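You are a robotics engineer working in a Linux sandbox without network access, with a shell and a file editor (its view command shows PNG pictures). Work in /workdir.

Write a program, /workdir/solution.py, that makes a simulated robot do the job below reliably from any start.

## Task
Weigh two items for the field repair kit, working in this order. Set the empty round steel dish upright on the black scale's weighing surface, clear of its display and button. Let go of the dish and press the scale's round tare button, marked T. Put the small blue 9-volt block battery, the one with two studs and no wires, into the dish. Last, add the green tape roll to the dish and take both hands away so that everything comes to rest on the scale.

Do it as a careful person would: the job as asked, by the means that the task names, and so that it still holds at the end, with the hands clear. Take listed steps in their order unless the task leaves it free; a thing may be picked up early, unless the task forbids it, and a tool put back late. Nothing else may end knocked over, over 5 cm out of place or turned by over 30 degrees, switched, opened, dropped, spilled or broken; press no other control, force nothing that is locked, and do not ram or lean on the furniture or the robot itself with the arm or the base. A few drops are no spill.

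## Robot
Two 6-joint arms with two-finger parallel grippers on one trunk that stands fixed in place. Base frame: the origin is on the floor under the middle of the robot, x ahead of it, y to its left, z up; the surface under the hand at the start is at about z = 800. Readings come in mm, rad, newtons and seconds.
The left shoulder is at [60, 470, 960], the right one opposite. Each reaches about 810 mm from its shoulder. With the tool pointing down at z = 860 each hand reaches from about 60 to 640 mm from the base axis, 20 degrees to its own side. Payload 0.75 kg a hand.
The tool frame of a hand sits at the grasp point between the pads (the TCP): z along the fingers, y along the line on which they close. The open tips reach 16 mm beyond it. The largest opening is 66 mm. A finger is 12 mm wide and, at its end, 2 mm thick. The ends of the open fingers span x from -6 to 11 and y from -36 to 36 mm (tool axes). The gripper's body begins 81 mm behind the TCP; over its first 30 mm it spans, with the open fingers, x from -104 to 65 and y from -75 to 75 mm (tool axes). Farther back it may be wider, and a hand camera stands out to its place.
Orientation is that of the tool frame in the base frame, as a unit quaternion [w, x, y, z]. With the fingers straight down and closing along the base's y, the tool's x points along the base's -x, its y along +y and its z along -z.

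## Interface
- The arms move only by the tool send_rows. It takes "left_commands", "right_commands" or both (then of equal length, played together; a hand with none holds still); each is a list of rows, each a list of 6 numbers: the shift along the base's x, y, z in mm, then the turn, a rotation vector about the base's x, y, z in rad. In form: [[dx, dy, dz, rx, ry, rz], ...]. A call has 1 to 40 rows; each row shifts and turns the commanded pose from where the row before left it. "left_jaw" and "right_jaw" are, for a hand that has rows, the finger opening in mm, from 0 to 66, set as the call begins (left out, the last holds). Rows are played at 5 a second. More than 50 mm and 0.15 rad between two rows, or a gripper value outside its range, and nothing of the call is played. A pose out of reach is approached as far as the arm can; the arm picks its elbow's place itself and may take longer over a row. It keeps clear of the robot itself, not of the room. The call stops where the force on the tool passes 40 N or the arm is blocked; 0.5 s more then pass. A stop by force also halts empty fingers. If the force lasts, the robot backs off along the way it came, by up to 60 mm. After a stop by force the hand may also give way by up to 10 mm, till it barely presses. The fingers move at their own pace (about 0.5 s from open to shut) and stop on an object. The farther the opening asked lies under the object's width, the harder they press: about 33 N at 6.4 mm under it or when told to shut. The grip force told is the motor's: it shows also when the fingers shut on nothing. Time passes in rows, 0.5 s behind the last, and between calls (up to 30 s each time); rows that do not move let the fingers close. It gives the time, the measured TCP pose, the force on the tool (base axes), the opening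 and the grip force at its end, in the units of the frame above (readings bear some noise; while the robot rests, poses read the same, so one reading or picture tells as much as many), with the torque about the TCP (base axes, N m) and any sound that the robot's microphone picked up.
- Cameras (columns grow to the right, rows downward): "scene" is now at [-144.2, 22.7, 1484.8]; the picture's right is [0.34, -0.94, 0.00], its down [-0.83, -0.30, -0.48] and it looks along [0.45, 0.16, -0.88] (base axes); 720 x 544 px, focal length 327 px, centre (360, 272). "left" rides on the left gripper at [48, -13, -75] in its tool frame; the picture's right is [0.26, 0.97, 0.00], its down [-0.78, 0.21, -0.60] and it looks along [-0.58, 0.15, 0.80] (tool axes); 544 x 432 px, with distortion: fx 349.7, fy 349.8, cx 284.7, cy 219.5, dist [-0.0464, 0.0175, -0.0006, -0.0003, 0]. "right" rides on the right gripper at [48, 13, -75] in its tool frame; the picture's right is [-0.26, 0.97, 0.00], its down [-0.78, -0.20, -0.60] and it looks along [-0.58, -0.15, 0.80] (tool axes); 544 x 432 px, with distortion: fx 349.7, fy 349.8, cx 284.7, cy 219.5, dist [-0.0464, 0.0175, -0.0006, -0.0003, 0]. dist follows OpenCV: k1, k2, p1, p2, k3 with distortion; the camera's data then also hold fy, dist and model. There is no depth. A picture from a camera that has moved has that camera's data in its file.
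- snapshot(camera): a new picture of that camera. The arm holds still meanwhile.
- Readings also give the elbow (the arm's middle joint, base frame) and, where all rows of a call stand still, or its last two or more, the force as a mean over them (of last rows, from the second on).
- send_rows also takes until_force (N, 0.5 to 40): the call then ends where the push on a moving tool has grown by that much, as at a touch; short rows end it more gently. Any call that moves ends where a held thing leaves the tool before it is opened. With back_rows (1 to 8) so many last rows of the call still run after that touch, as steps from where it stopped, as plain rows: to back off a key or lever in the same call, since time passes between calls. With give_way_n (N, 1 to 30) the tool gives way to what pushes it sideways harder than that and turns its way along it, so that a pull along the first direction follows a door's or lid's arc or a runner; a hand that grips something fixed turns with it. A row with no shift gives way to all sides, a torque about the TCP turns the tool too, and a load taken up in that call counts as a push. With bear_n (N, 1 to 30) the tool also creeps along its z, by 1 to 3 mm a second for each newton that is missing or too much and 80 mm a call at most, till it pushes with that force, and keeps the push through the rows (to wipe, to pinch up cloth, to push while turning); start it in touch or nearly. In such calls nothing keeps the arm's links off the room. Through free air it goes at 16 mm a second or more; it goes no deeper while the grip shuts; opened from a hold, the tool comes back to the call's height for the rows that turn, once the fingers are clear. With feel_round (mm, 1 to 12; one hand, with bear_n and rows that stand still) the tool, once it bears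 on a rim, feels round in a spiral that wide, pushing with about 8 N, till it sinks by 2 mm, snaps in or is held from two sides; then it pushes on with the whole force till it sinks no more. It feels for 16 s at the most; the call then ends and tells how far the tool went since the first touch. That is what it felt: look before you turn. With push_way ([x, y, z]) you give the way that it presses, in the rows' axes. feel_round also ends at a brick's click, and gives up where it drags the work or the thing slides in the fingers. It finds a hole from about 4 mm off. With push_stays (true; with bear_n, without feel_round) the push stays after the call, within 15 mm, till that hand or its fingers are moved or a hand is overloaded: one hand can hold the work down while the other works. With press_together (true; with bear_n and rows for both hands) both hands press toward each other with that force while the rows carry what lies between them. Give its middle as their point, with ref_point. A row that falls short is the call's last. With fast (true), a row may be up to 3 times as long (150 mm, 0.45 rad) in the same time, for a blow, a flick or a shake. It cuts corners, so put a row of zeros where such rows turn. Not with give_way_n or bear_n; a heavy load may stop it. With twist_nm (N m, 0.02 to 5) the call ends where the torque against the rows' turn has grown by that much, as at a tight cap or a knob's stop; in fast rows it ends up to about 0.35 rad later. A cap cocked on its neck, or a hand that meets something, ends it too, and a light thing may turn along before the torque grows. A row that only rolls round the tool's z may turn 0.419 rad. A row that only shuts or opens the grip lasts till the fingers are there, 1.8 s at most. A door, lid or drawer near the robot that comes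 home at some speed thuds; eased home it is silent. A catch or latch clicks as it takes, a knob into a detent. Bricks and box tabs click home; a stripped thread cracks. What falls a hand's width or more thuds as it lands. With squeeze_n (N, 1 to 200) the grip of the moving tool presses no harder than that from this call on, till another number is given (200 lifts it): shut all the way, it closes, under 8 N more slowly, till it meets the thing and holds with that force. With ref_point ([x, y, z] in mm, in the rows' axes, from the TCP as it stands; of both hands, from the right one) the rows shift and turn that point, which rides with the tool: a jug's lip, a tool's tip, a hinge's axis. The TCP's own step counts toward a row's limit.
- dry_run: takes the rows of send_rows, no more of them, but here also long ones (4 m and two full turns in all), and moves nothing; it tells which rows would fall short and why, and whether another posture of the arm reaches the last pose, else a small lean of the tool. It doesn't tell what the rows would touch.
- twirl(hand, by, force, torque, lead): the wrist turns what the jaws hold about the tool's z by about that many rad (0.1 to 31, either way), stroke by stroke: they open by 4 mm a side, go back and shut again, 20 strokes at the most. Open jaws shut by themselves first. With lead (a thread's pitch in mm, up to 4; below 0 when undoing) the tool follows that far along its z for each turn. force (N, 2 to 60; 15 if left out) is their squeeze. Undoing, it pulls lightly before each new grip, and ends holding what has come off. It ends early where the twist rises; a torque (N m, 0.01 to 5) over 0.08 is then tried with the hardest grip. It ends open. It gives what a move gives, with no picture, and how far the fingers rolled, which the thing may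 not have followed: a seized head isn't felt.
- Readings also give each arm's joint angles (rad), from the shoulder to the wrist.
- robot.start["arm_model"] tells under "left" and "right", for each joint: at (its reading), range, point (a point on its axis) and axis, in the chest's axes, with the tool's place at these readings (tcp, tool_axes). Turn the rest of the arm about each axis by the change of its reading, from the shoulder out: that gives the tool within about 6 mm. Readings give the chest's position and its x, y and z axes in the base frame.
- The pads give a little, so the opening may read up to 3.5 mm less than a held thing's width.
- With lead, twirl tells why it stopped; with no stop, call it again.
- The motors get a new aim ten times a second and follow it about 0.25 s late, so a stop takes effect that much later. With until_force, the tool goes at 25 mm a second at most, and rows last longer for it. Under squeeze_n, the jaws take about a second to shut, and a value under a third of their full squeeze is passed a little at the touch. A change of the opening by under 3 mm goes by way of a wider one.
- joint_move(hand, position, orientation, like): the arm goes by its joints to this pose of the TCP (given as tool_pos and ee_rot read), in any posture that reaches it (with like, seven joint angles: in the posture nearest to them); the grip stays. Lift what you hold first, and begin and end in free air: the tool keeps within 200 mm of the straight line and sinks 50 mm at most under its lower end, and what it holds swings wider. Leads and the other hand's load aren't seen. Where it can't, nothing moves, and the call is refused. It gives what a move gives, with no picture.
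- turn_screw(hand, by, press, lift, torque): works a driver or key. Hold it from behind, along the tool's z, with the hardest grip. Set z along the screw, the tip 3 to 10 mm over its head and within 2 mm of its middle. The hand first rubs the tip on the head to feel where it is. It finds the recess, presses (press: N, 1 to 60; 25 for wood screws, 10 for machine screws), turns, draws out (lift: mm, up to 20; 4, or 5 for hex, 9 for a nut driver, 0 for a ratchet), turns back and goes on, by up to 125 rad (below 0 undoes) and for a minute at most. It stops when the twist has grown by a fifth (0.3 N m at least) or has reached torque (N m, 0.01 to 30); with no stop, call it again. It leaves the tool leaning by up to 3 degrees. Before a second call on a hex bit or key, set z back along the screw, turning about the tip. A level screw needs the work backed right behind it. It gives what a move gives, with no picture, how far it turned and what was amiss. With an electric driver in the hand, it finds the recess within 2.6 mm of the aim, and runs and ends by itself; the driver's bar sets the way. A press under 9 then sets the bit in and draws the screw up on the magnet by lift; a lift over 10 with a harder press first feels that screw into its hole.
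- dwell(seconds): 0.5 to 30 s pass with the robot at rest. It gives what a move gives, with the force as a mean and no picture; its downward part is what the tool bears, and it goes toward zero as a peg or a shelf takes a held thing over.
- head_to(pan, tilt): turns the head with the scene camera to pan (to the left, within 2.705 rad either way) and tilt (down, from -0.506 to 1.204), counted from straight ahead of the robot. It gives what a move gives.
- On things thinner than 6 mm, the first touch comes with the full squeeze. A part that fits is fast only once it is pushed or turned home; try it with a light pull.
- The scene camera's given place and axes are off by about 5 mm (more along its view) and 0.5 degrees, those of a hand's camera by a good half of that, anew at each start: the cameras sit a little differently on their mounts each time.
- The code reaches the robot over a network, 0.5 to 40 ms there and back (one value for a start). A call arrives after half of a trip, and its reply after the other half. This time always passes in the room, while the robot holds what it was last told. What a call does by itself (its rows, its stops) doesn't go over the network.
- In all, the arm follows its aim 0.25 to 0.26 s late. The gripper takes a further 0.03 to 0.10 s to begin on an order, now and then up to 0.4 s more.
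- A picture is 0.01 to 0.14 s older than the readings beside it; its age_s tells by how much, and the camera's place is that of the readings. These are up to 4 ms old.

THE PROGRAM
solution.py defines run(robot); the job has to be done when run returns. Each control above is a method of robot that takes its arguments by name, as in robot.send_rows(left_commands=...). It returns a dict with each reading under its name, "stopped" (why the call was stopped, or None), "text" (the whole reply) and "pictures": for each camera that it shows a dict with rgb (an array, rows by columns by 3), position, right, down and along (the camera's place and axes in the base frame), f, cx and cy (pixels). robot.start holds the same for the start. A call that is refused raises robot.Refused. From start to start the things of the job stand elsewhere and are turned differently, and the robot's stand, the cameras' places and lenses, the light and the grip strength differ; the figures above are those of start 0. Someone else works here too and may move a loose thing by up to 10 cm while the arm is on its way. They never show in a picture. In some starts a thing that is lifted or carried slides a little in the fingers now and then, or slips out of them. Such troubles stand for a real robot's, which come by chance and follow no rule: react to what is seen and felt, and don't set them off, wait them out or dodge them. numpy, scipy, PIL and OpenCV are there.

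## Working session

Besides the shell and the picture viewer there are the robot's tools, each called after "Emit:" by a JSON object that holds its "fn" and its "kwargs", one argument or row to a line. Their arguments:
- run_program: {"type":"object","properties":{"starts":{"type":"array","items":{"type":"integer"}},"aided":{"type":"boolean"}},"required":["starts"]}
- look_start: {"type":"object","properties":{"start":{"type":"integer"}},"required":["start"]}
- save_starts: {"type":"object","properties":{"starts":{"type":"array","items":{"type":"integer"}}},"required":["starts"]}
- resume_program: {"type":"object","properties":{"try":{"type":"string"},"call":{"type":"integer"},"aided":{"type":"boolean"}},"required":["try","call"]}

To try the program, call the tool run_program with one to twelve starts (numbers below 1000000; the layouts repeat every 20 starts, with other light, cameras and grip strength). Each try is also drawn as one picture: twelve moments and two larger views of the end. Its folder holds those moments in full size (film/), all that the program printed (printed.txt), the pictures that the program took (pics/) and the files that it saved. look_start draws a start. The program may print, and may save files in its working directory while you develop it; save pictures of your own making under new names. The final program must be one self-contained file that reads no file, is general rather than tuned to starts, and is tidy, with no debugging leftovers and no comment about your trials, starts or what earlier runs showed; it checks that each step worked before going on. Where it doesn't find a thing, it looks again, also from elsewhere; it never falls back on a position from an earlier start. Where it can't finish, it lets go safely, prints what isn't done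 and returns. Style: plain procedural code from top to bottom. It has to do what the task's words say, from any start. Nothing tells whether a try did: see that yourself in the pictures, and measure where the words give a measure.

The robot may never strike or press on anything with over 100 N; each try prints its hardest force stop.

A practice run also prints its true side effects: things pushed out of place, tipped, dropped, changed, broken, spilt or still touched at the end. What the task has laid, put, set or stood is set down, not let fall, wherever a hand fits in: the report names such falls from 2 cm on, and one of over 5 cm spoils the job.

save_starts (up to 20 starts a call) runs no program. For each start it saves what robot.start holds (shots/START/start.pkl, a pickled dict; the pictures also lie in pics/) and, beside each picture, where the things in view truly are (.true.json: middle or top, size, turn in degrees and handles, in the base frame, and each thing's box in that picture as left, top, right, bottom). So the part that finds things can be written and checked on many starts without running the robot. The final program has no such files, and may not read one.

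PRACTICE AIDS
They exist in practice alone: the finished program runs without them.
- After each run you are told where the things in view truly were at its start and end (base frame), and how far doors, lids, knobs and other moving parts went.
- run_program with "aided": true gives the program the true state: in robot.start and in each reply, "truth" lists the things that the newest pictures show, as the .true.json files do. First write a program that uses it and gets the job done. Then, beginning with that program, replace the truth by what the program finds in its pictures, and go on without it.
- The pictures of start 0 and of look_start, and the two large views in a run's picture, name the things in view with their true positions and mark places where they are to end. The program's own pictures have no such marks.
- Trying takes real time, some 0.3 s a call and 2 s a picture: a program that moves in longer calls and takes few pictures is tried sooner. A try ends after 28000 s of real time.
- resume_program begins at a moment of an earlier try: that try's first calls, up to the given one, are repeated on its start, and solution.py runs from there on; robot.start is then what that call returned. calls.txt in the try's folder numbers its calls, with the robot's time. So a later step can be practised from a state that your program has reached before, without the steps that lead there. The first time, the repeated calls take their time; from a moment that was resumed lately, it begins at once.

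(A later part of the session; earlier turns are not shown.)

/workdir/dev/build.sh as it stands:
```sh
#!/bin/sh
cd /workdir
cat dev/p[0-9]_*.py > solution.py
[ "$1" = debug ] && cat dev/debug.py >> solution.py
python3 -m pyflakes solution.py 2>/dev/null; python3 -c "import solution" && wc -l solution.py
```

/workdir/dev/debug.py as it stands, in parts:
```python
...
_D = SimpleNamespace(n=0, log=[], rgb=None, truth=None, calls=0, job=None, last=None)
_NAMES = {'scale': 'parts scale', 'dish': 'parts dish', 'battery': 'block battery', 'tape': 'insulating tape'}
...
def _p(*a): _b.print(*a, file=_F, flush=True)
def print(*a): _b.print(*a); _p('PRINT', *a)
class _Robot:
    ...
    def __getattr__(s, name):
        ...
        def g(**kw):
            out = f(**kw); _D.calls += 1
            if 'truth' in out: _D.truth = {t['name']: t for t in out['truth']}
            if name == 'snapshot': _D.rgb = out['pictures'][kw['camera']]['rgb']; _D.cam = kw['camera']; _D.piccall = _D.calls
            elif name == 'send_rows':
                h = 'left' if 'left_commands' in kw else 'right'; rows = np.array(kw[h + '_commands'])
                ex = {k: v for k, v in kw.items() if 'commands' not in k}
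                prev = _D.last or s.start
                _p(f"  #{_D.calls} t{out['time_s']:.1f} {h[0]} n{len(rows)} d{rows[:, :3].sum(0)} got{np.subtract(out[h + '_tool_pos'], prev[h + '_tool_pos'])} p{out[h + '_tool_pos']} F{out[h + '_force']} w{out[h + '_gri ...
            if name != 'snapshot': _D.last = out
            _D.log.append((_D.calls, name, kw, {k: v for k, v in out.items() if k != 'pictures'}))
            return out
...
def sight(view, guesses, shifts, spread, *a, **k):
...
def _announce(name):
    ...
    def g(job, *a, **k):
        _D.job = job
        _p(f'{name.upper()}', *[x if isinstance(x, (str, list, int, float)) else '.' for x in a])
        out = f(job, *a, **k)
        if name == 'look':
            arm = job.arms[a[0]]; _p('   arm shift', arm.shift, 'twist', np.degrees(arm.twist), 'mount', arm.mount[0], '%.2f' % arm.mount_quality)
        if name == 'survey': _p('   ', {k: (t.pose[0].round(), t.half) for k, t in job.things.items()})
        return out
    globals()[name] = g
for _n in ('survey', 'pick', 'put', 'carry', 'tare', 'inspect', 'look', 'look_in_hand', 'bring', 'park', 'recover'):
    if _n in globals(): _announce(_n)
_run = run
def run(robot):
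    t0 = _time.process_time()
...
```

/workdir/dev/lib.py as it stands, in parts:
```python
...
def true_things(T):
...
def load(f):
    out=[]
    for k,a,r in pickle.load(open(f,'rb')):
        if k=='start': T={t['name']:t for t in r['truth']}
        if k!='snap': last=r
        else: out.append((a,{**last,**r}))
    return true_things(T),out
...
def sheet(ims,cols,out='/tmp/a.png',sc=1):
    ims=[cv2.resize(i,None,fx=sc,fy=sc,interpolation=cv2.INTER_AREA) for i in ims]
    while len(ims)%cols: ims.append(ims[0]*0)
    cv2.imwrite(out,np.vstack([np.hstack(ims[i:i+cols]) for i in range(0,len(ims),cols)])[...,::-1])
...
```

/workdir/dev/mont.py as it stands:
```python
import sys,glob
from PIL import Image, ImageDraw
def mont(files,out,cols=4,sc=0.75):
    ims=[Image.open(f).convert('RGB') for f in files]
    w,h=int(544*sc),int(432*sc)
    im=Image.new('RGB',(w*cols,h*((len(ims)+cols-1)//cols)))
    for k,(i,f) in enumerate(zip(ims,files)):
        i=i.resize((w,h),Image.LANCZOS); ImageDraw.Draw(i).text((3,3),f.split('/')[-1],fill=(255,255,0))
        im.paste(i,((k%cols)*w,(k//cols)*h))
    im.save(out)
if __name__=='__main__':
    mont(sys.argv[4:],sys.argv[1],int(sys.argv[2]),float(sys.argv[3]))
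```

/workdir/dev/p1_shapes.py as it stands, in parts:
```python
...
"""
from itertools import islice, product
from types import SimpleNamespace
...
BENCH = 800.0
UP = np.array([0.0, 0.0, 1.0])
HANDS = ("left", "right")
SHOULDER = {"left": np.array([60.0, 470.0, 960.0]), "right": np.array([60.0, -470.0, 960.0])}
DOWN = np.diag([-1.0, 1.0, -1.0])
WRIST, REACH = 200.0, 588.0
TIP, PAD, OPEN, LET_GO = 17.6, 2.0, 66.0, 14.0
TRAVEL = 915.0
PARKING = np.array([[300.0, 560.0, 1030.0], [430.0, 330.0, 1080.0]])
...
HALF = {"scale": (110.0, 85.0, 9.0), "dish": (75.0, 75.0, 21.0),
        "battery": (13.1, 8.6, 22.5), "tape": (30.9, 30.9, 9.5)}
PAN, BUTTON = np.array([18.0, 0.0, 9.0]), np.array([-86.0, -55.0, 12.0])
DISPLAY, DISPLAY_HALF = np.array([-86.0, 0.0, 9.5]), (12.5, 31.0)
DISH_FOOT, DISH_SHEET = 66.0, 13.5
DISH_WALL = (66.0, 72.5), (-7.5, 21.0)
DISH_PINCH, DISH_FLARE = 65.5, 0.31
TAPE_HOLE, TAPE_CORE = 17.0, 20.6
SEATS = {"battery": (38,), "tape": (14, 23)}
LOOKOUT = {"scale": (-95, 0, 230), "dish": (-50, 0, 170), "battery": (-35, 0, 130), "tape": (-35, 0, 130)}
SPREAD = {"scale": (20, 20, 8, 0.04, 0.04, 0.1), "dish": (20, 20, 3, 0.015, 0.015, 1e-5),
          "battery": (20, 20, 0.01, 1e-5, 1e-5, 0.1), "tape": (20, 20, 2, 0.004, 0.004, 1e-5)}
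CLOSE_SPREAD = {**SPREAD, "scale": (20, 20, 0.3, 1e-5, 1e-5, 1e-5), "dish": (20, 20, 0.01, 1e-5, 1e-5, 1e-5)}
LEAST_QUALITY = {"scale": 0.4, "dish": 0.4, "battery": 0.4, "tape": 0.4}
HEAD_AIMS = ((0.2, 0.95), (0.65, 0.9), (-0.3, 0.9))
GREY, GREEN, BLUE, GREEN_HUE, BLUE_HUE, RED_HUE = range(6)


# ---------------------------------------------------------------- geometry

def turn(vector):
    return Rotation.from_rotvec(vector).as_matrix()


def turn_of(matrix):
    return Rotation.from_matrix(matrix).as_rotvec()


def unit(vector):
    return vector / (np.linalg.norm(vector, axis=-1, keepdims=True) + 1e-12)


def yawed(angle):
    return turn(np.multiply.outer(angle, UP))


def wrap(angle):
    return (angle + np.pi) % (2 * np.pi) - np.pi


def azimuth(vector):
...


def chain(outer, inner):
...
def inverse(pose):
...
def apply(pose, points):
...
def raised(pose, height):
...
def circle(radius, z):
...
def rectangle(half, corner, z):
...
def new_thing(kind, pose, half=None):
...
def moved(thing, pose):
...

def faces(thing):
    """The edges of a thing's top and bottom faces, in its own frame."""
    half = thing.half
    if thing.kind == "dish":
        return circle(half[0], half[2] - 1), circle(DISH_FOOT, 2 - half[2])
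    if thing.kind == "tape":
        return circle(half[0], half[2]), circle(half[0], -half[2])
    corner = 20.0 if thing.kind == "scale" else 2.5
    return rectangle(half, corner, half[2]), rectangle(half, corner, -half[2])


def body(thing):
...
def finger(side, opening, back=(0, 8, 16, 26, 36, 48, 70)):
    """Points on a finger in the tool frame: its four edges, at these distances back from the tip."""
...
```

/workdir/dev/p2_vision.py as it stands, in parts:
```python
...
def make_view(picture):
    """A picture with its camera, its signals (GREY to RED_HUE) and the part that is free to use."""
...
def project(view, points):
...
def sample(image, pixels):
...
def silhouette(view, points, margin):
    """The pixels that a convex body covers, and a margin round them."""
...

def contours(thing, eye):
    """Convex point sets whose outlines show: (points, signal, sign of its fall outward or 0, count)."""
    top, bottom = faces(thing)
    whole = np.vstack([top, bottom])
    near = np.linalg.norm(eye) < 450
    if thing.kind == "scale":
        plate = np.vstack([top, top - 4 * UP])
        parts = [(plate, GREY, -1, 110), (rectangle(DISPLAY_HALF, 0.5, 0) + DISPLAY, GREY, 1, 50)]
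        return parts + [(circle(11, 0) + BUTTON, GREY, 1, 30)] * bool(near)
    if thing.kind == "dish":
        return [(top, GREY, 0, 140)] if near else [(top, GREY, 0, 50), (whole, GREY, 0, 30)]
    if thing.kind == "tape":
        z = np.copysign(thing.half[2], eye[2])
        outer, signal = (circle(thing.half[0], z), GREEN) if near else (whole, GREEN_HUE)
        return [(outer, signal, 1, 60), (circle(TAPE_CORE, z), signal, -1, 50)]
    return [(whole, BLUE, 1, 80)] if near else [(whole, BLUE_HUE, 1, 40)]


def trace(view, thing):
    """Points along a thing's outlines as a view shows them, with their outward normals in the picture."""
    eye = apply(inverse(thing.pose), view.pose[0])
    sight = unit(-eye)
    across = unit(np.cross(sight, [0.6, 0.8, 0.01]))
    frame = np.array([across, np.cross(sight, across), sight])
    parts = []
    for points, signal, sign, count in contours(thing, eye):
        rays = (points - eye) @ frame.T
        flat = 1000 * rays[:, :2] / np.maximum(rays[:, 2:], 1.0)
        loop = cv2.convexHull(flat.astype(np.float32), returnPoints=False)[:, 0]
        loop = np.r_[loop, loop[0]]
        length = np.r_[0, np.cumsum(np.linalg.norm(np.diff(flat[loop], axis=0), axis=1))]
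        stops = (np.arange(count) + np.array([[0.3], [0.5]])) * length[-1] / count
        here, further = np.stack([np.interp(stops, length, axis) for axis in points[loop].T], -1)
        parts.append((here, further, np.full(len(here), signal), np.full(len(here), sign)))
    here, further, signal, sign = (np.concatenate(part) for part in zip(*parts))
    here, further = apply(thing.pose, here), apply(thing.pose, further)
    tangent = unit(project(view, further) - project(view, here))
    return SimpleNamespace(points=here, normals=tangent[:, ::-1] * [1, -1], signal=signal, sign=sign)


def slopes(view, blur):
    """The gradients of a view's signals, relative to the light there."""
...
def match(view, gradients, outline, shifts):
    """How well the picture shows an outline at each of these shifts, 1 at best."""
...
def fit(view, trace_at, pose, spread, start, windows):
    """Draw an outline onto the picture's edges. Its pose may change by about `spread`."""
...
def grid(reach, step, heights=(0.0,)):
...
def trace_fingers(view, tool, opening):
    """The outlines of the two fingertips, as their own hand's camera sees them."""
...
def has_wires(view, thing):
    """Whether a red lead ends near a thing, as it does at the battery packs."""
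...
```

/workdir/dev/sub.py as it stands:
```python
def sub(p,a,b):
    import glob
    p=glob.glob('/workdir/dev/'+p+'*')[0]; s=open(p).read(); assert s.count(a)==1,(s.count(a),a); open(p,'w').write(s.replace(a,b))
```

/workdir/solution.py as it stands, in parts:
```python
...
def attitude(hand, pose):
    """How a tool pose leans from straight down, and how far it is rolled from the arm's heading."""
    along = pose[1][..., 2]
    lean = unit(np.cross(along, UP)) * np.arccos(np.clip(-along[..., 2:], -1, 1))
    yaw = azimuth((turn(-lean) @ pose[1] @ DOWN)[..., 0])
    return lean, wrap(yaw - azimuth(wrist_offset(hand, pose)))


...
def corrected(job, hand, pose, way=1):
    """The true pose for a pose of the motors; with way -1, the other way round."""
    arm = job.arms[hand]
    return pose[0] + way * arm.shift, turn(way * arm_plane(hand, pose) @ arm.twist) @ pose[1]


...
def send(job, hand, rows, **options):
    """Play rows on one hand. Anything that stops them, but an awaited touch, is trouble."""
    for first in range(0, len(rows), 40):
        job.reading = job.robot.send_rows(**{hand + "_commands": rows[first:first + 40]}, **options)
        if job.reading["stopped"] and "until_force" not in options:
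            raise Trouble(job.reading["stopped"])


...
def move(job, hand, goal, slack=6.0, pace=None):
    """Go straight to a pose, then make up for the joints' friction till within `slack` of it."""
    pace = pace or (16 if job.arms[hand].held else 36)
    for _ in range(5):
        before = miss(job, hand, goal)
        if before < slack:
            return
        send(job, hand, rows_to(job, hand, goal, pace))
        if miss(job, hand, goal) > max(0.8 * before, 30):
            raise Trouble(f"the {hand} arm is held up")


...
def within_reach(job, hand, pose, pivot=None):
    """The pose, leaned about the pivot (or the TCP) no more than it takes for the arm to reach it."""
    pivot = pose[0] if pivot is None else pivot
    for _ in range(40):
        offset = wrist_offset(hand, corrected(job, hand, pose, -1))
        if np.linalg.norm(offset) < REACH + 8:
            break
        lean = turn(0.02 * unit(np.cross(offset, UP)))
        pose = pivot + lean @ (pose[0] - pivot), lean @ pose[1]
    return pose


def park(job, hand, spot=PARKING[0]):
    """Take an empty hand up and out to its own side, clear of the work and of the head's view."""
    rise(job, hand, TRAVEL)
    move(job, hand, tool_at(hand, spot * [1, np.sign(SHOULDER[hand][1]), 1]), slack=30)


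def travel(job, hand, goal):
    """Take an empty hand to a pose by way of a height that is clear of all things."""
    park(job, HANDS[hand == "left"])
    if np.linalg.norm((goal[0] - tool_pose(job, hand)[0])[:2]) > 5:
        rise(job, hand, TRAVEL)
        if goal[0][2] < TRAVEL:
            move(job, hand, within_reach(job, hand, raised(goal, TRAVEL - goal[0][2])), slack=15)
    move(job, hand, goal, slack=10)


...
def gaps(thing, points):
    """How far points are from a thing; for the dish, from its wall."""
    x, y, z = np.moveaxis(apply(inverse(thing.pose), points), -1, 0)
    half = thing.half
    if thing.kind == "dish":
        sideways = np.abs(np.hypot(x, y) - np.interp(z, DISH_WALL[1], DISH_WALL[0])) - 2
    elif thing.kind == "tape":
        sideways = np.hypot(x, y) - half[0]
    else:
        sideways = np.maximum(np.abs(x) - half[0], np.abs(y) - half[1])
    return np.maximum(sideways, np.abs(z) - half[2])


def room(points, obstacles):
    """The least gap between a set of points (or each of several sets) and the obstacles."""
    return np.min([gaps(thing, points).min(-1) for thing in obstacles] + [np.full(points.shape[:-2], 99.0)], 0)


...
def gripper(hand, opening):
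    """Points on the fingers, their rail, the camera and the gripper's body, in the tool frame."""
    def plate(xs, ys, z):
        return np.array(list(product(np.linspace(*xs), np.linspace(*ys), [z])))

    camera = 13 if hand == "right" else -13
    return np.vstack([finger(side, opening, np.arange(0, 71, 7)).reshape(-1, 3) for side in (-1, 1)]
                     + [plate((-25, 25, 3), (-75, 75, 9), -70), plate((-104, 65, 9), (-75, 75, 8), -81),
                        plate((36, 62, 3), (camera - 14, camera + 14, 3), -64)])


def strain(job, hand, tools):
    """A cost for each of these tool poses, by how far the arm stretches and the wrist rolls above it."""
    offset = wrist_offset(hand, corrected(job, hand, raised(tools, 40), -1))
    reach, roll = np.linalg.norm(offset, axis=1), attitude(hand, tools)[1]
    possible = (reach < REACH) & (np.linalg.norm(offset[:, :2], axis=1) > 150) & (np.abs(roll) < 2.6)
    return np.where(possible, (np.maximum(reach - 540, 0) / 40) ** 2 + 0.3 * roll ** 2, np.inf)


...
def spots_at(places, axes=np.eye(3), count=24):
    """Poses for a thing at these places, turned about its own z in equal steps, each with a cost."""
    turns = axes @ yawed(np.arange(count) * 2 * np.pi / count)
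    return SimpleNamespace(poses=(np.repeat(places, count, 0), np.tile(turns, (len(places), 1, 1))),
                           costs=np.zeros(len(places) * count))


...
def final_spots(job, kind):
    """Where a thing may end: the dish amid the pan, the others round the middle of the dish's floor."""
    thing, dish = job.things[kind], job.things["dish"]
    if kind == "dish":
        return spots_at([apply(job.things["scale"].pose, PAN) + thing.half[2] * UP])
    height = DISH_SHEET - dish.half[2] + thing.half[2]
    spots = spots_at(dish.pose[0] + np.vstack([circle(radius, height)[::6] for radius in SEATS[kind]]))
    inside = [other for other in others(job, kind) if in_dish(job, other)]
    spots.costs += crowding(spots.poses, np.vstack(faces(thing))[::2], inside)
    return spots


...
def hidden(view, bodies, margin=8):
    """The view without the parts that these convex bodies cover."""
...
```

View /workdir/start0/pics/000_scene.png

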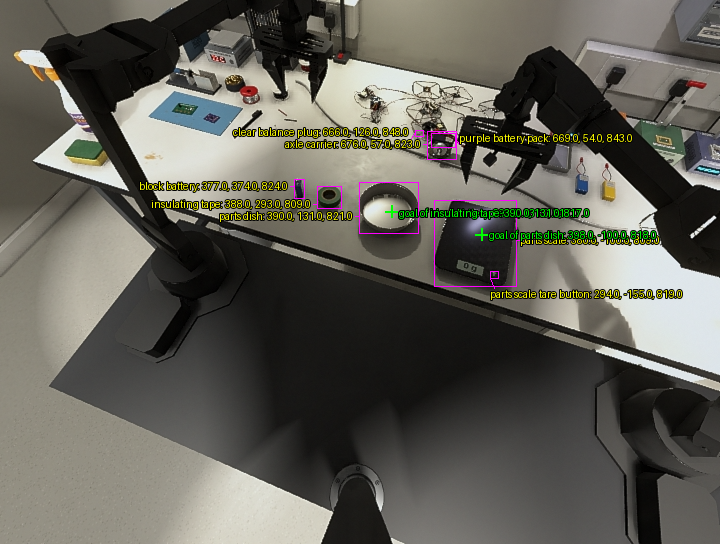

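```bash
cd /workdir; python3 dev/t_plan.py; nproc; python3 - <<'E'
import json
for i in range(20):
    T=json.load(open(f'/workdir/shots/{i}/pics/000_scene.true.json'))['things']
    T={t['name']:t for t in T}
    print(i,[ (n[:7],[round(x) for x in T[n]['centre'][:2]],round(T[n]['yaw'])) if n in T else None for n in ('parts scale','parts dish','block battery','insulating tape')])
E
```

```text
 0 [ 380. -100.] | di l c0.8 t18 r-7 r70 g99 | ba l c4.3 t18 r47 r-1 g11 | ta l c9.5 t30 r-9 -> l c0.5 t0 r1 [300.  60.] r c1.4 t6 r23 r45 g14 0.4s
 1 [ 380. -150.] | di r c0.3 t18 r20 r0 g99 | ba l c8.7 t30 r-65 -> l c0.8 t0 r-50 [280.   0.] r c0.9 t0 r55 r-15 g16 | ta l c17.7 t30 r-8 -> l c0.5 t0 r1 [300.  20.] r c0.7 t0 r24 r1 g16 0.6s
 2 [ 430. -150.] | di r c2.0 t19 r-75 r5 g99 | ba NONE -> l c0.9 t0 r-56 [280.   0.] r c0.9 t0 r55 r-10 g16 | ta NONE -> l c0.5 t0 r-2 [280.  20.] r c0.6 t0 r7 r4 g16 0.5s
 3 [380. -50.] | di l c0.4 t18 r-2 r-38 g99 | ba l c2.1 t6 r41 r-3 g14 | ta l c5.4 t18 r-3 -> l c0.5 t0 r5 [280. 120.] r c3.0 t18 r20 r44 g15 0.5s
 4 [ 380. -150.] | di r c0.3 t18 r-30 r3 g99 | ba l c8.8 t30 r71 -> l c0.9 t0 r56 [280.   0.] r c0.9 t0 r55 r-15 g16 | ta l c17.7 t30 r-4 -> l c0.5 t0 r5 [300.  20.] r c0.7 t0 r24 r1 g16 0.5s
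 5 [ 380. -150.] | di r c0.3 t18 r-18 r3 g99 | ba l c9.2 t30 r99 -> l c0.9 t0 r-11 [280.   0.] r c0.7 t0 r-35 r-15 g16 | ta l c17.7 t30 r8 -> l c0.5 t0 r-0 [300.  20.] r c0.7 t0 r24 r1 g16 0.4s
 6 [430. -50.] | di l c0.6 t18 r-3 r-61 g90 | ba l c3.4 t12 r52 r-8 g12 | ta l c8.8 t30 r8 -> l c0.5 t0 r-3 [280. 120.] r c3.0 t18 r20 r48 g15 0.4s
 7 [ 380. -100.] | di r c0.6 t18 r52 r-3 g88 | ba l c4.7 t18 r-78 r-1 g11 | ta l c9.5 t30 r6 -> l c0.5 t0 r-3 [300.  60.] r c1.4 t6 r23 r45 g14 0.5s
 8 [ 380. -100.] | di l c0.8 t18 r1 r70 g99 | ba l c4.3 t18 r50 r-1 g11 | ta l c9.5 t30 r-3 -> l c0.5 t0 r-2 [280.  60.] r c1.2 t6 r21 r45 g14 0.3s
 9 [380. -50.] | di l c0.4 t18 r-5 r-38 g99 | ba l c2.4 t6 r74 r-3 g14 | ta l c5.4 t18 r6 -> l c0.5 t0 r-2 [280. 120.] r c3.0 t18 r20 r44 g15 0.5s
10 [ 380. -100.] | di r c0.5 t18 r-49 r-2 g99 | ba l c4.2 t18 r-29 r-1 g11 | ta l c9.5 t30 r-8 -> l c0.5 t0 r4 [300.  60.] r c1.4 t6 r23 r45 g14 0.4s
11 [ 380. -100.] | di r c0.6 t18 r-63 r-2 g99 | ba l c4.1 t18 r-12 r-1 g11 | ta l c9.5 t30 r6 -> l c0.5 t0 r4 [280.  60.] r c1.2 t6 r21 r45 g14 0.4s
12 [ 380. -100.] | di r c0.6 t18 r-60 r-2 g99 | ba l c4.9 t18 r94 r-1 g11 | ta l c9.5 t30 r-1 -> l c0.5 t0 r-1 [280.  60.] r c1.2 t6 r21 r45 g14 0.5s
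13 [ 380. -200.] | di r c0.2 t18 r5 r4 g99 | ba NONE -> l c0.6 t0 r5 [280.   0.] r c0.9 t0 r55 r-9 g16 | ta r c8.7 t30 r12 -> l c0.6 t6 r3 [300.   0.] r c0.6 t0 r-6 r5 g16 0.5s
14 [ 380. -100.] | di l c0.8 t18 r2 r70 g99 | ba l c5.1 t18 r104 -> l c0.9 t0 r-0 [280.  40.] r c1.0 t6 r-38 r12 g15 | ta l c10.5 t30 r-6 -> l c0.5 t0 r-4 [280.  60.] r c1.0 t6 r21 r-4 g16 0.5s
15 [380. -50.] | di l c0.4 t18 r1 r-38 g99 | ba l c2.4 t6 r69 r-3 g14 | ta l c5.4 t18 r3 -> l c0.5 t0 r2 [280. 120.] r c3.0 t18 r20 r44 g15 0.5s
16 [430. -50.] | di l c0.6 t18 r1 r-61 g99 | ba l c3.6 t12 r68 r-8 g12 | ta l c8.8 t30 r6 -> l c0.5 t0 r-5 [280. 120.] r c3.0 t18 r20 r48 g15 0.4s
17 [380. -50.] | di l c0.4 t18 r5 r-38 g99 | ba l c2.3 t6 r59 r-3 g14 | ta l c5.4 t18 r-8 -> l c0.5 t0 r2 [280. 120.] r c3.0 t18 r20 r44 g15 0.4s
18 [ 380. -150.] | di r c0.4 t18 r26 r0 g99 | ba l c8.6 t30 r55 -> l c0.7 t0 r36 [280.   0.] r c0.9 t0 r55 r-15 g16 | ta l c17.7 t30 r4 -> l c0.5 t0 r-5 [300.  20.] r c0.7 t0 r24 r1 g16 0.6s
19 [ 430. -100.] | di l c1.5 t19 r3 r69 g71 | ba l c6.9 t24 r-85 -> l c0.9 t0 r16 [260.  20.] r c0.7 t0 r-38 r-15 g16 | ta l c10.1 t30 r0 -> l c0.5 t0 r0 [300.  60.] r c1.2 t6 r23 r15 g14 0.4s
2
0 [('parts s', [380, -100], -90), ('parts d', [390, 131], 83), ('block b', [377, 374], 22), ('insulat', [388, 293], 179)]
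1 [('parts s', [380, -150], -90), ('parts d', [311, 55], -143), ('block b', [348, 205], -93), ('insulat', [377, 345], 44)]
2 [('parts s', [430, -150], -90), ('parts d', [480, 94], -67), ('block b', [385, 300], 96), ('insulat', [528, 245], -100)]
3 [('parts s', [380, -50], -90), ('parts d', [405, 147], 74), ('block b', [325, 417], 27), ('insulat', [409, 370], 105)]
4 [('parts s', [380, -150], -90), ('parts d', [287, 84], -93), ('block b', [372, 213], -163), ('insulat', [413, 311], 74)]
5 [('parts s', [380, -150], -90), ('parts d', [351, 44], -15), ('block b', [354, 343], 56), ('insulat', [435, 253], -72)]
6 [('parts s', [430, -50], -90), ('parts d', [428, 184], 93), ('block b', [314, 186], -1), ('insulat', [488, 409], -59)]
7 [('parts s', [380, -100], -90), ('parts d', [380, 95], -90), ('block b', [256, 173], -124), ('insulat', [354, 254], 92)]
8 [('parts s', [380, -100], -90), ('parts d', [400, 110], 150), ('block b', [420, 340], -157), ('insulat', [335, 290], 44)]
9 [('parts s', [380, -50], -90), ('parts d', [439, 149], 104), ('block b', [395, 275], 41), ('insulat', [375, 373], -128)]
10 [('parts s', [380, -100], -90), ('parts d', [333, 110], -22), ('block b', [352, 301], 126), ('insulat', [346, 380], -153)]
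11 [('parts s', [380, -100], -90), ('parts d', [334, 128], -78), ('block b', [361, 296], 140), ('insulat', [465, 388], 101)]
12 [('parts s', [380, -100], -90), ('parts d', [336, 121], 89), ('block b', [325, 363], 59), ('insulat', [427, 311], 114)]
13 [('parts s', [380, -200], -90), ('parts d', [302, -7], -158), ('block b', [251, 293], 142), ('insulat', [459, 85], -69)]
14 [('parts s', [380, -100], -90), ('parts d', [444, 98], 92), ('block b', [267, 327], 55), ('insulat', [372, 355], -140)]
15 [None, ('parts d', [325, 160], -82), ('block b', [250, 434], 53), ('insulat', [454, 431], -180)]
16 [('parts s', [430, -50], -90), ('parts d', [374, 171], 60), ('block b', [313, 392], 42), ('insulat', [537, 262], 14)]
17 [('parts s', [380, -50], -90), ('parts d', [299, 193], -80), ('block b', [418, 302], 31), ('insulat', [399, 424], -160)]
18 [('parts s', [380, -150], -90), ('parts d', [369, 54], -83), ('block b', [301, 345], -171), ('insulat', [312, 200], 177)]
19 [('parts s', [430, -100], -90), ('parts d', [494, 98], -100), ('block b', [361, 158], 60), ('insulat', [425, 251], 131)]
```

```bash
cd /workdir; R=runs/006_start1; python3 dev/mont.py /tmp/a.png 4 0.62 $R/see001* $R/see003* $R/see005* $R/see008* $R/see009* $R/see014* $R/see019* $R/see022* $R/see026* $R/see033* $R/see036* $R/see041*
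```

```text
(no output)
```

View /tmp/a.png

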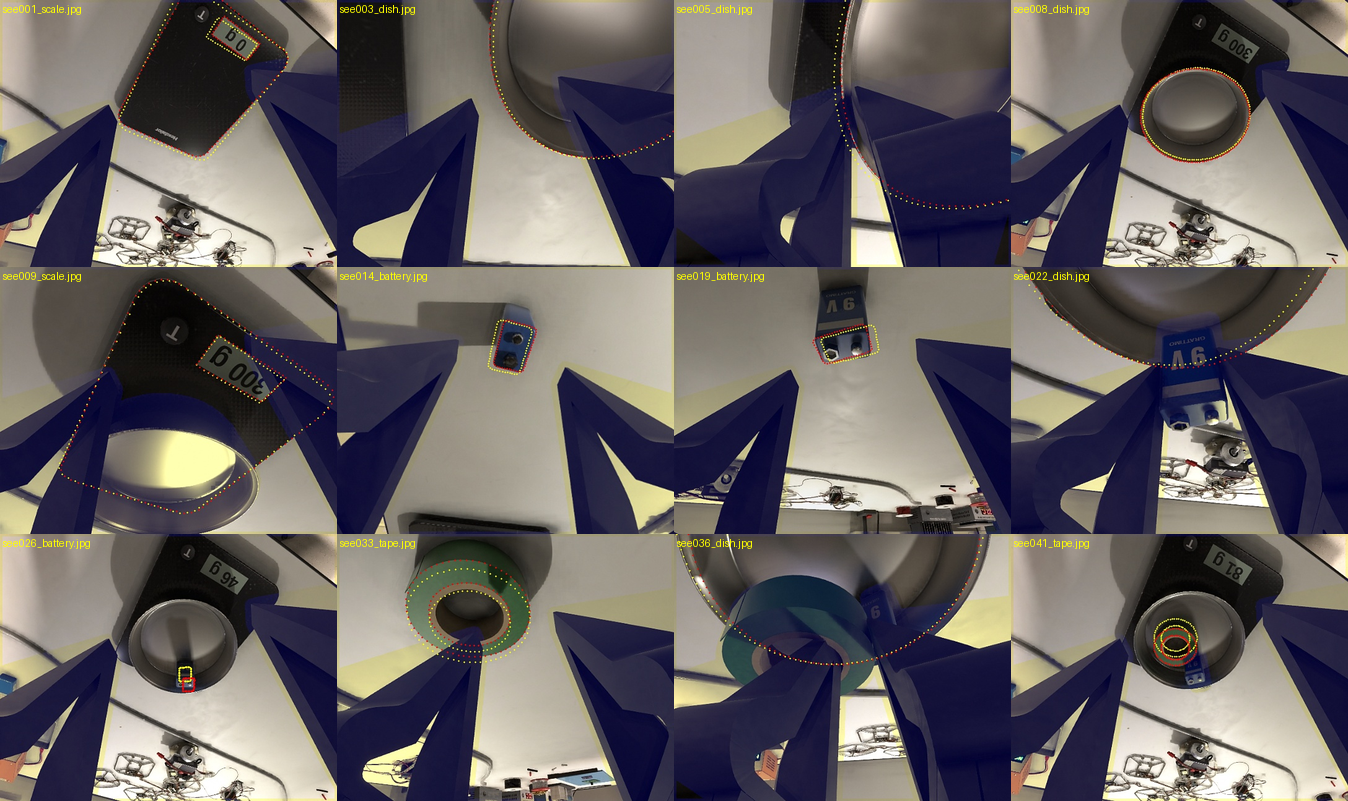

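```bash
cd /workdir; grep -h -B1 -A1 "bear_n" runs/007_start*/debug.txt | grep '^  #' | cut -c1-170 | sed 's/  */ /g' | head -24; python3 - <<'E'
import pickle
log=pickle.load(open('/workdir/runs/007_start0/log.pkl','rb'))
for c,n,a,r in log:
    if n=='send_rows' and 'bear_n' in a: print(r['stopped'],repr(r['text'][:500])); break
E
```

```text
 #35 t51.6 l n1 d[ 0.9 1.5 -4.8] got[-1.1 -0.1 -4.4] p[378.2, -40.3, 862.2] F[2.2, -3.8, 2.5] w2.5 g32.8 
 #36 t53.7 l n8 d[0. 0. 0.] got[ 1.2 -0.5 -7.9] p[379.4, -40.8, 854.3] F[0.3, -1.0, 7.1] w2.5 g32.8 {'bear_n': 3, 'push_way': [0, 0, -1]} time_s: 53.7
 #86 t117.7 l n1 d[-1.2 3.9 -4.5] got[-2. 4. -5.6] p[398.2, 102.1, 843.0] F[3.0, -1.2, 3.8] w16.3 g32.8 
 #87 t119.8 l n8 d[0. 0. 0.] got[ 1.3 0.9 -8.1] p[399.5, 103.0, 834.9] F[4.0, -3.8, 10.4] w16.3 g33.3 {'bear_n': 3, 'push_way': [0, 0, -1]} time_s: 119.8
 #118 t151.2 l n1 d[-1.3 0.6 -4.2] got[-0.4 0.8 -4.9] p[366.5, -80.9, 876.4] F[3.4, -5.0, 4.6] w16.3 g32.8 
 #119 t153.4 l n8 d[0. 0. 0.] got[ 0.2 -0.7 -7.9] p[366.7, -81.6, 868.5] F[-1.7, 3.0, 7.5] w16.3 g32.3 {'bear_n': 3, 'push_way': [0, 0, -1]} time_s: 153.4
 #155 t195.9 l n1 d[-0.6 -4. 4. ] got[ 2.7 -1.7 4.5] p[534.3, 17.6, 834.3] F[-8.8, 9.0, -2.2] w14.3 g32.5 
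 #156 t198.0 l n8 d[0. 0. 0.] got[ 3.7 -3.1 -4.6] p[538.0, 14.5, 829.7] F[3.8, -3.3, 5.2] w14.3 g32.8 {'bear_n': 3, 'push_way': [0, 0, -1]} time_s: 198.0
 #199 t239.8 l n1 d[-1.3 1.2 -5.7] got[-1.2 0.6 -5.6] p[389.4, -135.3, 867.2] F[-16.9, 30.6, -1.8] w14.1 g32.8 
 #200 t241.9 l n8 d[0. 0. 0.] got[-0.6 -1.6 -6.4] p[388.8, -136.9, 860.8] F[3.5, -5.7, 7.5] w14.1 g33.0 {'bear_n': 3, 'push_way': [0, 0, -1]} time_s: 241.9
 #34 t54.0 l n5 d[ -0.6 -0.3 -36.7] got[ 0.8 -0.3 -34.7] p[432.9, -34.1, 860.3] F[1.8, -3.6, 3.5] w2.7 g23.0 
 #35 t56.1 l n8 d[0. 0. 0.] got[ 0.6 -0.4 -11.9] p[433.5, -34.5, 848.4] F[2.1, -4.7, 5.8] w2.7 g22.8 {'bear_n': 3, 'push_way': [0, 0, -1]} time_s: 56.1
 #93 t129.1 l n1 d[-0.6 2.5 -3.5] got[-1. 1.8 -4. ] p[332.9, 34.3, 839.6] F[3.1, -3.9, 5.4] w25.9 g23.0 
 #94 t131.2 l n8 d[0. 0. 0.] got[ 0.4 -0.3 -10.5] p[333.3, 34.0, 829.1] F[2.2, -2.5, 12.4] w25.9 g22.7 {'bear_n': 3, 'push_way': [0, 0, -1]} time_s: 131.2
 #124 t167.6 r n1 d[-1.6 -1. -5.1] got[-1.3 -0.9 -6.5] p[416.9, -115.7, 872.9] F[2.4, 2.7, 3.7] w16.7 g22.7 
 #125 t169.7 r n8 d[0. 0. 0.] got[ 0.8 0.8 -8.7] p[417.7, -114.9, 864.2] F[-0.5, 0.4, 10.3] w16.7 g22.9 {'bear_n': 3, 'push_way': [0, 0, -1]} time_s: 169.7
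 #178 t231.9 l n1 d[-0.9 1.9 -4.7] got[-2.1 1.8 -6.5] p[331.1, 41.7, 825.1] F[-2.9, 4.1, 3.7] w13.8 g23.4 
 #179 t234.0 l n8 d[0. 0. 0.] got[ 0.3 -0.6 -10. ] p[331.4, 41.1, 815.1] F[1.8, -2.0, 11.5] w13.8 g23.1 {'bear_n': 3, 'push_way': [0, 0, -1]} time_s: 234.0
 #37 t55.4 r n2 d[-1.4 -0.8 -9.3] got[ -2. -1.7 -10.5] p[383.9, -105.5, 856.7] F[-2.1, -2.4, 1.3] w2.2 g33.5 
 #38 t57.5 r n8 d[0. 0. 0.] got[ 0.7 1.5 -4.5] p[384.6, -104.0, 852.2] F[0.8, 2.4, 6.5] w2.2 g33.1 {'bear_n': 3, 'push_way': [0, 0, -1]} time_s: 57.5
 #88 t116.2 l n1 d[-0.3 1.2 -5.9] got[ 0.5 0.3 -5.6] p[338.1, 4.7, 842.9] F[1.9, -1.2, 4.5] w16.3 g33.5 
 #89 t118.4 l n8 d[0. 0. 0.] got[ 0.7 -1.4 -4.7] p[338.8, 3.3, 838.2] F[1.9, -2.5, 6.2] w16.3 g33.1 {'bear_n': 3, 'push_way': [0, 0, -1]} time_s: 118.4
 #34 t48.6 l n2 d[ 0. -0.2 -12. ] got[ -0.1 -0.5 -10.6] p[401.4, 21.7, 861.8] F[3.5, -2.6, 3.2] w2.8 g20.9 
 #35 t50.7 l n8 d[0. 0. 0.] got[ 0.7 0.4 -10.8] p[402.1, 22.1, 851.0] F[2.6, -2.4, 5.6] w2.8 g21.1 {'bear_n': 3, 'push_way': [0, 0, -1]} time_s: 50.7
None 'time_s: 53.7\nleft_tool_pos: [379.4, -40.8, 854.3]\nleft_ee_rot: [0.011, -0.145, 0.974, -0.176]\nleft_force: [0.3, -1.0, 7.1]\nleft_mean force: [1.95, -3.2, 5.89]\nleft_torque: [0.17, 0.08, -0.05]\nleft_gripper_width: 2.5\nleft_grip_force: 32.8\nleft_joint angles: [0.969, 0.771, 0.0, 1.11, 0.168, 0.935, 1.185]\nleft_elbow: [205.5, 259.8, 1131.3]\nright_tool_pos: [301.3, -560.5, 1035.9]\nright_ee_rot: [0.005, 0.179, 0.984, 0.011]\nright_force: [-0.8, 1.5, -0.3]\nright_mean force: [-1.19, 0.7, 0.18]\nright_torq'
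```

```bash
cd /workdir; cat > /tmp/w.py <<'E'
exec(open('/workdir/dev/lib.py').read())
ims=[]
for i in (0,5,11,16):
    st=pickle.load(open(f'shots/{i}/start.pkl','rb')); pic=st['pictures']['scene']; v=make_view(pic); im=pic['rgb'].copy()
    im[v.signals[RED_HUE]>0.85*v.light]=(255,0,255)
    for x in range(240,700,30):
        for y in range(-500,600,30):
            t=new_thing('battery',(np.array([x,y,822.]),np.eye(3)))
            u=project(v,np.array([x,y,800.]))
            cv2.circle(im,tuple(u.astype(int).tolist()),1,(255,0,0) if has_wires(v,t) else (0,160,0),-1)
    ims.append(im[20:380])
sheet(ims,2)
E
python3 /tmp/w.py
```

```text
(no output)
```

View /tmp/a.png

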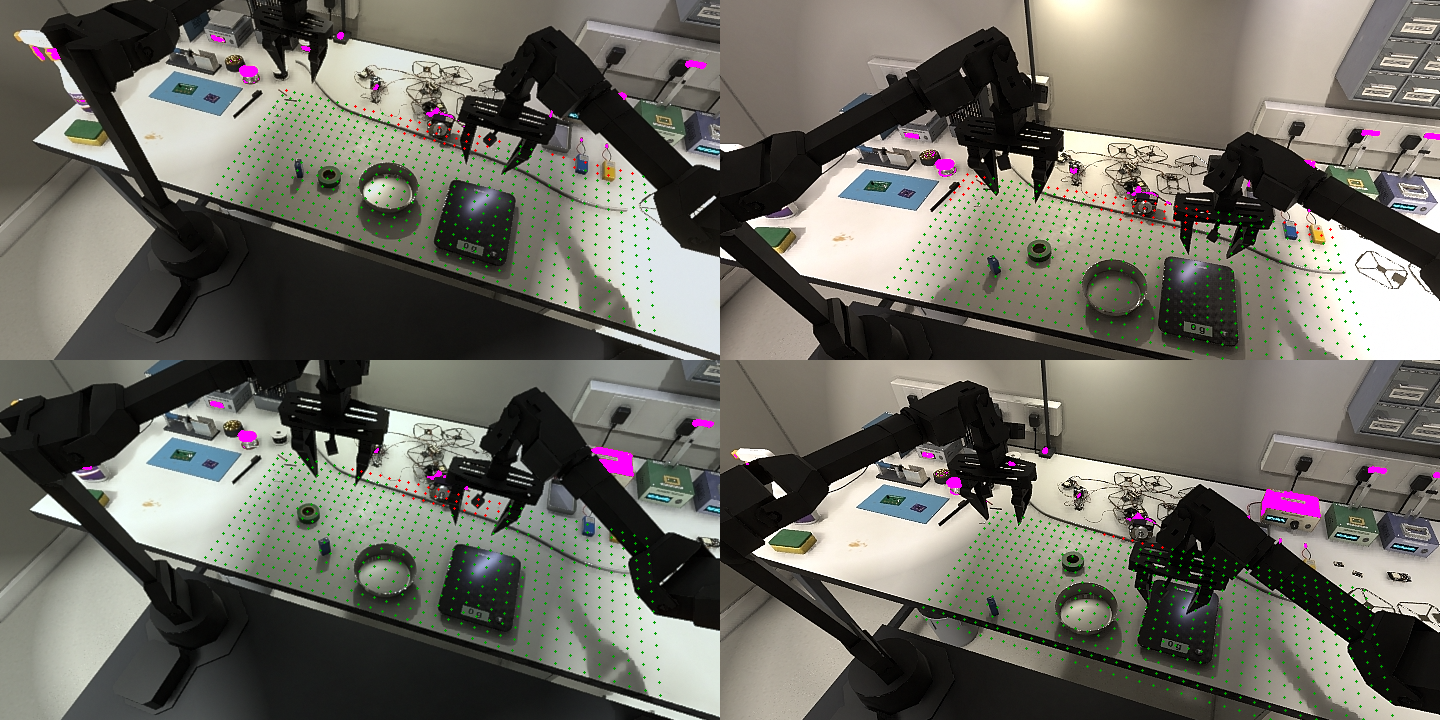

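```bash
cd /workdir; mkdir -p dev/old && cp dev/p[0-9]_*.py dev/old/ && python3 - <<'E'
exec(open('dev/sub.py').read())
sub('p1_','''WRIST, REACH = 200.0, 588.0
TIP, PAD, OPEN, LET_GO = 17.6, 2.0, 66.0, 14.0
TRAVEL = 915.0''','''WRIST, REACH = 200.0, 580.0
TIP, OPEN = 17.6, 66.0
TRAVEL, CLEARANCE = 915.0, 20.0''')
sub('p1_','''DISH_FOOT, DISH_SHEET = 66.0, 13.5''','''DISH_FOOT, DISH_FLOOR = 66.0, 13.5''')
s=open('dev/p1_shapes.py').read()
a=s.index('SEATS = '); b=s.index('# ---------------------------------------------------------------- geometry')
s=s[:a]+'''SEATS = {"battery": (38,), "tape": (14, 23)}

# Where a thing shows best in the left tool's frame, and how far a fit may shift and turn it.
LOOKOUT = {"scale": (-120, 30, 245), "dish": (-65, 20, 180), "battery": (-25, 15, 130), "tape": (-25, 15, 130)}
SPREAD = {"scale": (20, 20, 8, 0.04, 0.04, 0.1), "dish": (20, 20, 3, 0.015, 0.015, 1e-5),
          "battery": (20, 20, 0.01, 1e-5, 1e-5, 0.1), "tape": (20, 20, 2, 0.004, 0.004, 1e-5)}
SLIDING = (20, 20, 0.01, 1e-5, 1e-5, 1e-5)
CLOSE_SPREAD = {**SPREAD, "scale": SLIDING, "dish": SLIDING}
HEAD_AIMS = ((0.2, 0.95), (0.65, 0.9), (-0.3, 0.9))
GREY, GREEN, BLUE, GREEN_HUE, BLUE_HUE, RED_HUE = range(6)

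STEPS = {"dish": "set the dish on the scale", "tare": "tare the scale",
         "battery": "put the battery into the dish", "tape": "add the tape roll"}


class Trouble(Exception):
    """A step did not go as it should."""


'''+s[b:]
s=s.replace('''def yawed(angle):''','''def apart(one, other):
    """The level distance between places."""
    return np.linalg.norm((one - other)[..., :2], axis=-1)


def yawed(angle):''')
s=s.replace('''def faces(thing):''','''def top_of(thing):
    return thing.pose[0][2] + thing.half[2]


def faces(thing):''')
s=s.replace("from itertools import islice, product","from itertools import islice, product")
open('dev/p1_shapes.py','w').write(s)
sub('p2_','''        parts = [(plate, GREY, -1, 110), (rectangle(DISPLAY_HALF, 0.5, 0) + DISPLAY, GREY, 1, 50)]
        return parts + [(circle(11, 0) + BUTTON, GREY, 1, 30)] * bool(near)''','''        return [(plate, GREY, -1, 110), (rectangle(DISPLAY_HALF, 0.5, 0) + DISPLAY, GREY, 1, 50)]''')
sub('p2_','''    sight = unit(-eye)
    across = unit(np.cross(sight, [0.6, 0.8, 0.01]))
    frame = np.array([across, np.cross(sight, across), sight])''','''    ahead = unit(-eye)
    across = unit(np.cross(ahead, [0.6, 0.8, 0.01]))
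    frame = np.array([across, np.cross(ahead, across), ahead])''')
sub('p2_','''def contours(thing, eye):''','''def hidden(view, bodies):
    """The view without the parts that these convex bodies cover."""
    free = view.free.copy()
    for points in bodies:
        free[silhouette(view, points, 8) > 0] = 0
    return SimpleNamespace(**{**vars(view), "free": free})


def contours(thing, eye):''')
E
cat > dev/p3_scene.py <<'E'
# ---------------------------------------------------------------- finding things from the head

def on_plane(view, pixels, height):
    rays = np.c_[(pixels - view.centre) / view.focal, np.ones(len(pixels))] @ view.pose[1].T
    return view.pose[0] + rays * ((height - view.pose[0][2]) / rays[:, 2:])


def in_range(points):
    return (np.minimum(*(apart(points, shoulder) for shoulder in SHOULDER.values())) < 760) & (points[..., 0] > 150)


def beyond_scale(things, points):
    """The level steps from the scale's edge out to these points; zero for points over the scale."""
    scale = things["scale"]
    local = apply(inverse(scale.pose), points)
    return ((local - np.clip(local, -scale.half, scale.half)) * [1, 1, 0]) @ scale.pose[1].T


def support(things, kind, points):
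    """The height of what a thing of this kind would rest on at these points."""
    heights = np.full(len(points), BENCH)
    if kind != "scale":
        heights[~beyond_scale(things, points).any(1)] = top_of(things["scale"])
    if kind in SEATS and "dish" in things:
        dish = things["dish"]
        heights[apart(points, dish.pose[0]) < DISH_FOOT] = dish.pose[0][2] - dish.half[2] + DISH_FLOOR
    return heights


def postures(things, kind, place):
    """The ways in which a loose thing can rest at this place: level, or propped on the scale's edge."""
    a, b, c = HALF[kind]
    foot = np.r_[place[:2], support(things, kind, place[None])]
    if kind == "battery":
        return [new_thing(kind, (foot + half[2] * UP, yawed(yaw)), half)
                for half in ((a, b, c), (c, a, b), (c, b, a)) for yaw in np.arange(12) * np.pi / 12]
    radius, away = DISH_FOOT if kind == "dish" else a, beyond_scale(things, foot)
    ways = [new_thing(kind, (foot + c * UP, np.eye(3)))]
    if 0 < np.linalg.norm(away) < radius:
        tilt = np.arctan2(top_of(things["scale"]) - BENCH, radius + np.linalg.norm(away))
        axes = turn(tilt * unit(np.cross(UP, away)))
        ways.append(new_thing(kind, (foot + (c * np.cos(tilt) + radius * np.sin(tilt)) * UP, axes)))
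    return ways


def ring_places(view, things):
    """The few places where the picture looks most like the dish."""
    places = grid(1200, 5)
    places = places[in_range(places)]
    places[:, 2] = support(things, "dish", places) + HALF["dish"][2]
    middle = places.mean(0)
    scores = match(view, slopes(view, 1.2), trace(view, new_thing("dish", (middle, np.eye(3)))), places - middle)
    peaks = []
    for _ in range(5):
        peaks.append(places[scores.argmax()])
        scores[apart(places, peaks[-1]) < 25] = -1
    return peaks


def patch_places(view, things, kind):
    """The places of patches that could be the scale's display, the battery or the tape."""
    if kind == "scale":
        grey = view.signals[GREY]
        ground = cv2.morphologyEx(grey, cv2.MORPH_OPEN, np.ones((17, 17), np.uint8))
        mask = (grey > 2 * ground + 10) & (ground < 0.4 * np.percentile(grey, 80))
        core, sizes = mask, (500, 2500)
    else:
        hue = view.signals[BLUE_HUE if kind == "battery" else GREEN_HUE] / view.light
        mask = cv2.morphologyEx((hue > 0.48).astype(np.uint8), cv2.MORPH_CLOSE, np.ones((5, 5), np.uint8))
        core, sizes = hue > 0.66, (100, 3200) if kind == "battery" else (200, 5000)
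    count, labels, stats, middles = cv2.connectedComponentsWithStats(mask.astype(np.uint8))
    cored = np.bincount(labels[core], minlength=count) > 2
    places = on_plane(view, middles, support(things, kind, on_plane(view, middles, BENCH + 30))[:, None] + 18)
    depths = apply(inverse(view.pose), places)[:, 2]
    areas = stats[:, cv2.CC_STAT_AREA] * (depths / view.focal[0]) ** 2
    return places[cored & in_range(places) & (depths > 0) & (areas > sizes[0]) & (areas < sizes[1])]


def search(view, things, kind):
    """The best match for a thing in a picture of the scene camera, not far from where it last was."""
    least, reach = {"scale": (0.5, 9), "dish": (0.6, 9), "battery": (0.3, 18), "tape": (0.3, 21)}[kind]
    best, best_merit = None, 0.0
    for place in ring_places(view, things) if kind == "dish" else patch_places(view, things, kind):
        if kind in things and apart(place, things[kind].pose[0]) > 180:
            continue
        if kind == "scale":
            guesses = [new_thing(kind, (place - axes @ DISPLAY, axes)) for axes in yawed(np.arange(72) * np.pi / 36)]
        else:
            guesses = postures(things, kind, place)
        seen = sight(view, guesses, grid(reach, 2.25), (20, 20, 1e-3, 1e-5, 1e-5, 0.1), 1.2, (2, 2, 2))
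        merit = seen.score
        if kind in SEATS:
            merit -= apart(seen.pose[0], things.get(kind, things["dish"]).pose[0]) / 2000
        if kind == "battery" and has_wires(view, seen):
            merit -= 0.3
        if seen.score > least and merit > best_merit:
            best, best_merit = seen, merit
    return best


def is_bare(view, points):
    """Whether the picture shows plain, pale bench at these points."""
    pixels = project(view, points)
    grey = sample(view.signals[GREY], pixels)
    colour = max(sample(view.signals[hue] / view.light, pixels).max() for hue in (GREEN_HUE, BLUE_HUE, RED_HUE))
    return (sample(view.free, pixels).min() > 0.5 and colour < 0.5
            and grey.min() > max(0.4 * grey.max(), 0.22 * np.percentile(view.signals[GREY], 85)))


E
cat > dev/p4_motion.py <<'E'
# ---------------------------------------------------------------- moving the arms

def side_of(hand):
    return np.sign(SHOULDER[hand][1])


def wrist_offset(hand, pose):
    return pose[0] - WRIST * pose[1][..., 2] - SHOULDER[hand]


def attitude(hand, pose):
    """How a tool pose leans from straight down, and how far it is rolled from the arm's heading."""
    along = pose[1][..., 2]
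    lean = unit(np.cross(along, UP)) * np.arccos(np.clip(-along[..., 2:], -1, 1))
    yaw = azimuth((turn(-lean) @ pose[1] @ DOWN)[..., 0])
    return lean, wrap(yaw - azimuth(wrist_offset(hand, pose)))


def tool_at(hand, place):
    """The pose with the fingers straight down and the wrist not rolled."""
    return place, yawed(azimuth(place - SHOULDER[hand])) @ DOWN


def read_pose(job, hand):
    w, x, y, z = job.reading[hand + "_ee_rot"]
    return np.array(job.reading[hand + "_tool_pos"], float), Rotation.from_quat([x, y, z, w]).as_matrix()


def arm_plane(hand, pose):
    return yawed(azimuth(wrist_offset(hand, pose)))


def corrected(job, hand, pose, way=1):
    """The true pose for a pose of the motors; with way -1, the other way round."""
    arm = job.arms[hand]
    return pose[0] + way * arm.shift, turn(way * arm_plane(hand, pose) @ arm.twist) @ pose[1]


def tool_pose(job, hand):
    return corrected(job, hand, read_pose(job, hand))


def jaw_width(job, hand):
    return job.reading[hand + "_gripper_width"]


def send(job, hand, rows, **options):
    """Play rows on one hand. Anything that stops them, but an awaited touch, is trouble."""
    arm = job.arms[hand]
    for first in range(0, len(rows), 40):
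        try:
            job.reading = job.robot.send_rows(**{hand + "_commands": rows[first:first + 40]}, **options)
        except job.robot.Refused as refusal:
            raise Trouble(f"a move was refused: {refusal}")
        if arm.held:
            job.things[arm.held] = moved(job.things[arm.held], chain(tool_pose(job, hand), inverse(arm.hold)))
        if job.reading["stopped"] and "until_force" not in options:
            raise Trouble(job.reading["stopped"])


def set_jaw(job, hand, opening):
    if abs(jaw_width(job, hand) - opening) > 1:
        send(job, hand, [[0.0] * 6] * 4, **{hand + "_jaw": float(opening)})


def route(hand, start, goal, count):
    """Tool poses along a straight line, with the wrist rolling the way that it can."""
    ends = []
    for pose in (start, goal):
        lean, roll = attitude(hand, pose)
        yaw = azimuth(wrist_offset(hand, pose)) + roll
        ends.append(np.r_[pose[0], yawed(-yaw) @ lean, yaw])
    steps = np.linspace(*ends, count + 1)
    return steps[:, :3], yawed(steps[:, 6]) @ turn(steps[:, 3:6]) @ DOWN


def rows_to(job, hand, goal, pace):
    """The rows from the tool's pose to a goal, each of `pace` mm at most."""
    def rows(count):
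        places, axes = route(hand, read_pose(job, hand), corrected(job, hand, goal, -1), count)
        return np.c_[np.diff(places, axis=0), turn_of(axes[1:] @ np.swapaxes(axes[:-1], 1, 2))]

    shift, sweep = 20 * np.linalg.norm(rows(20).reshape(20, 2, 3), axis=2).max(0)
    return rows(int(max(shift / pace, sweep / min(pace / 150, 0.13))) + 1).tolist()


def miss(job, hand, goal):
    tool = tool_pose(job, hand)
    return max(np.linalg.norm(goal[0] - tool[0]), 60 * np.linalg.norm(turn_of(goal[1] @ tool[1].T)))


def move(job, hand, goal, slack=6.0, pace=None):
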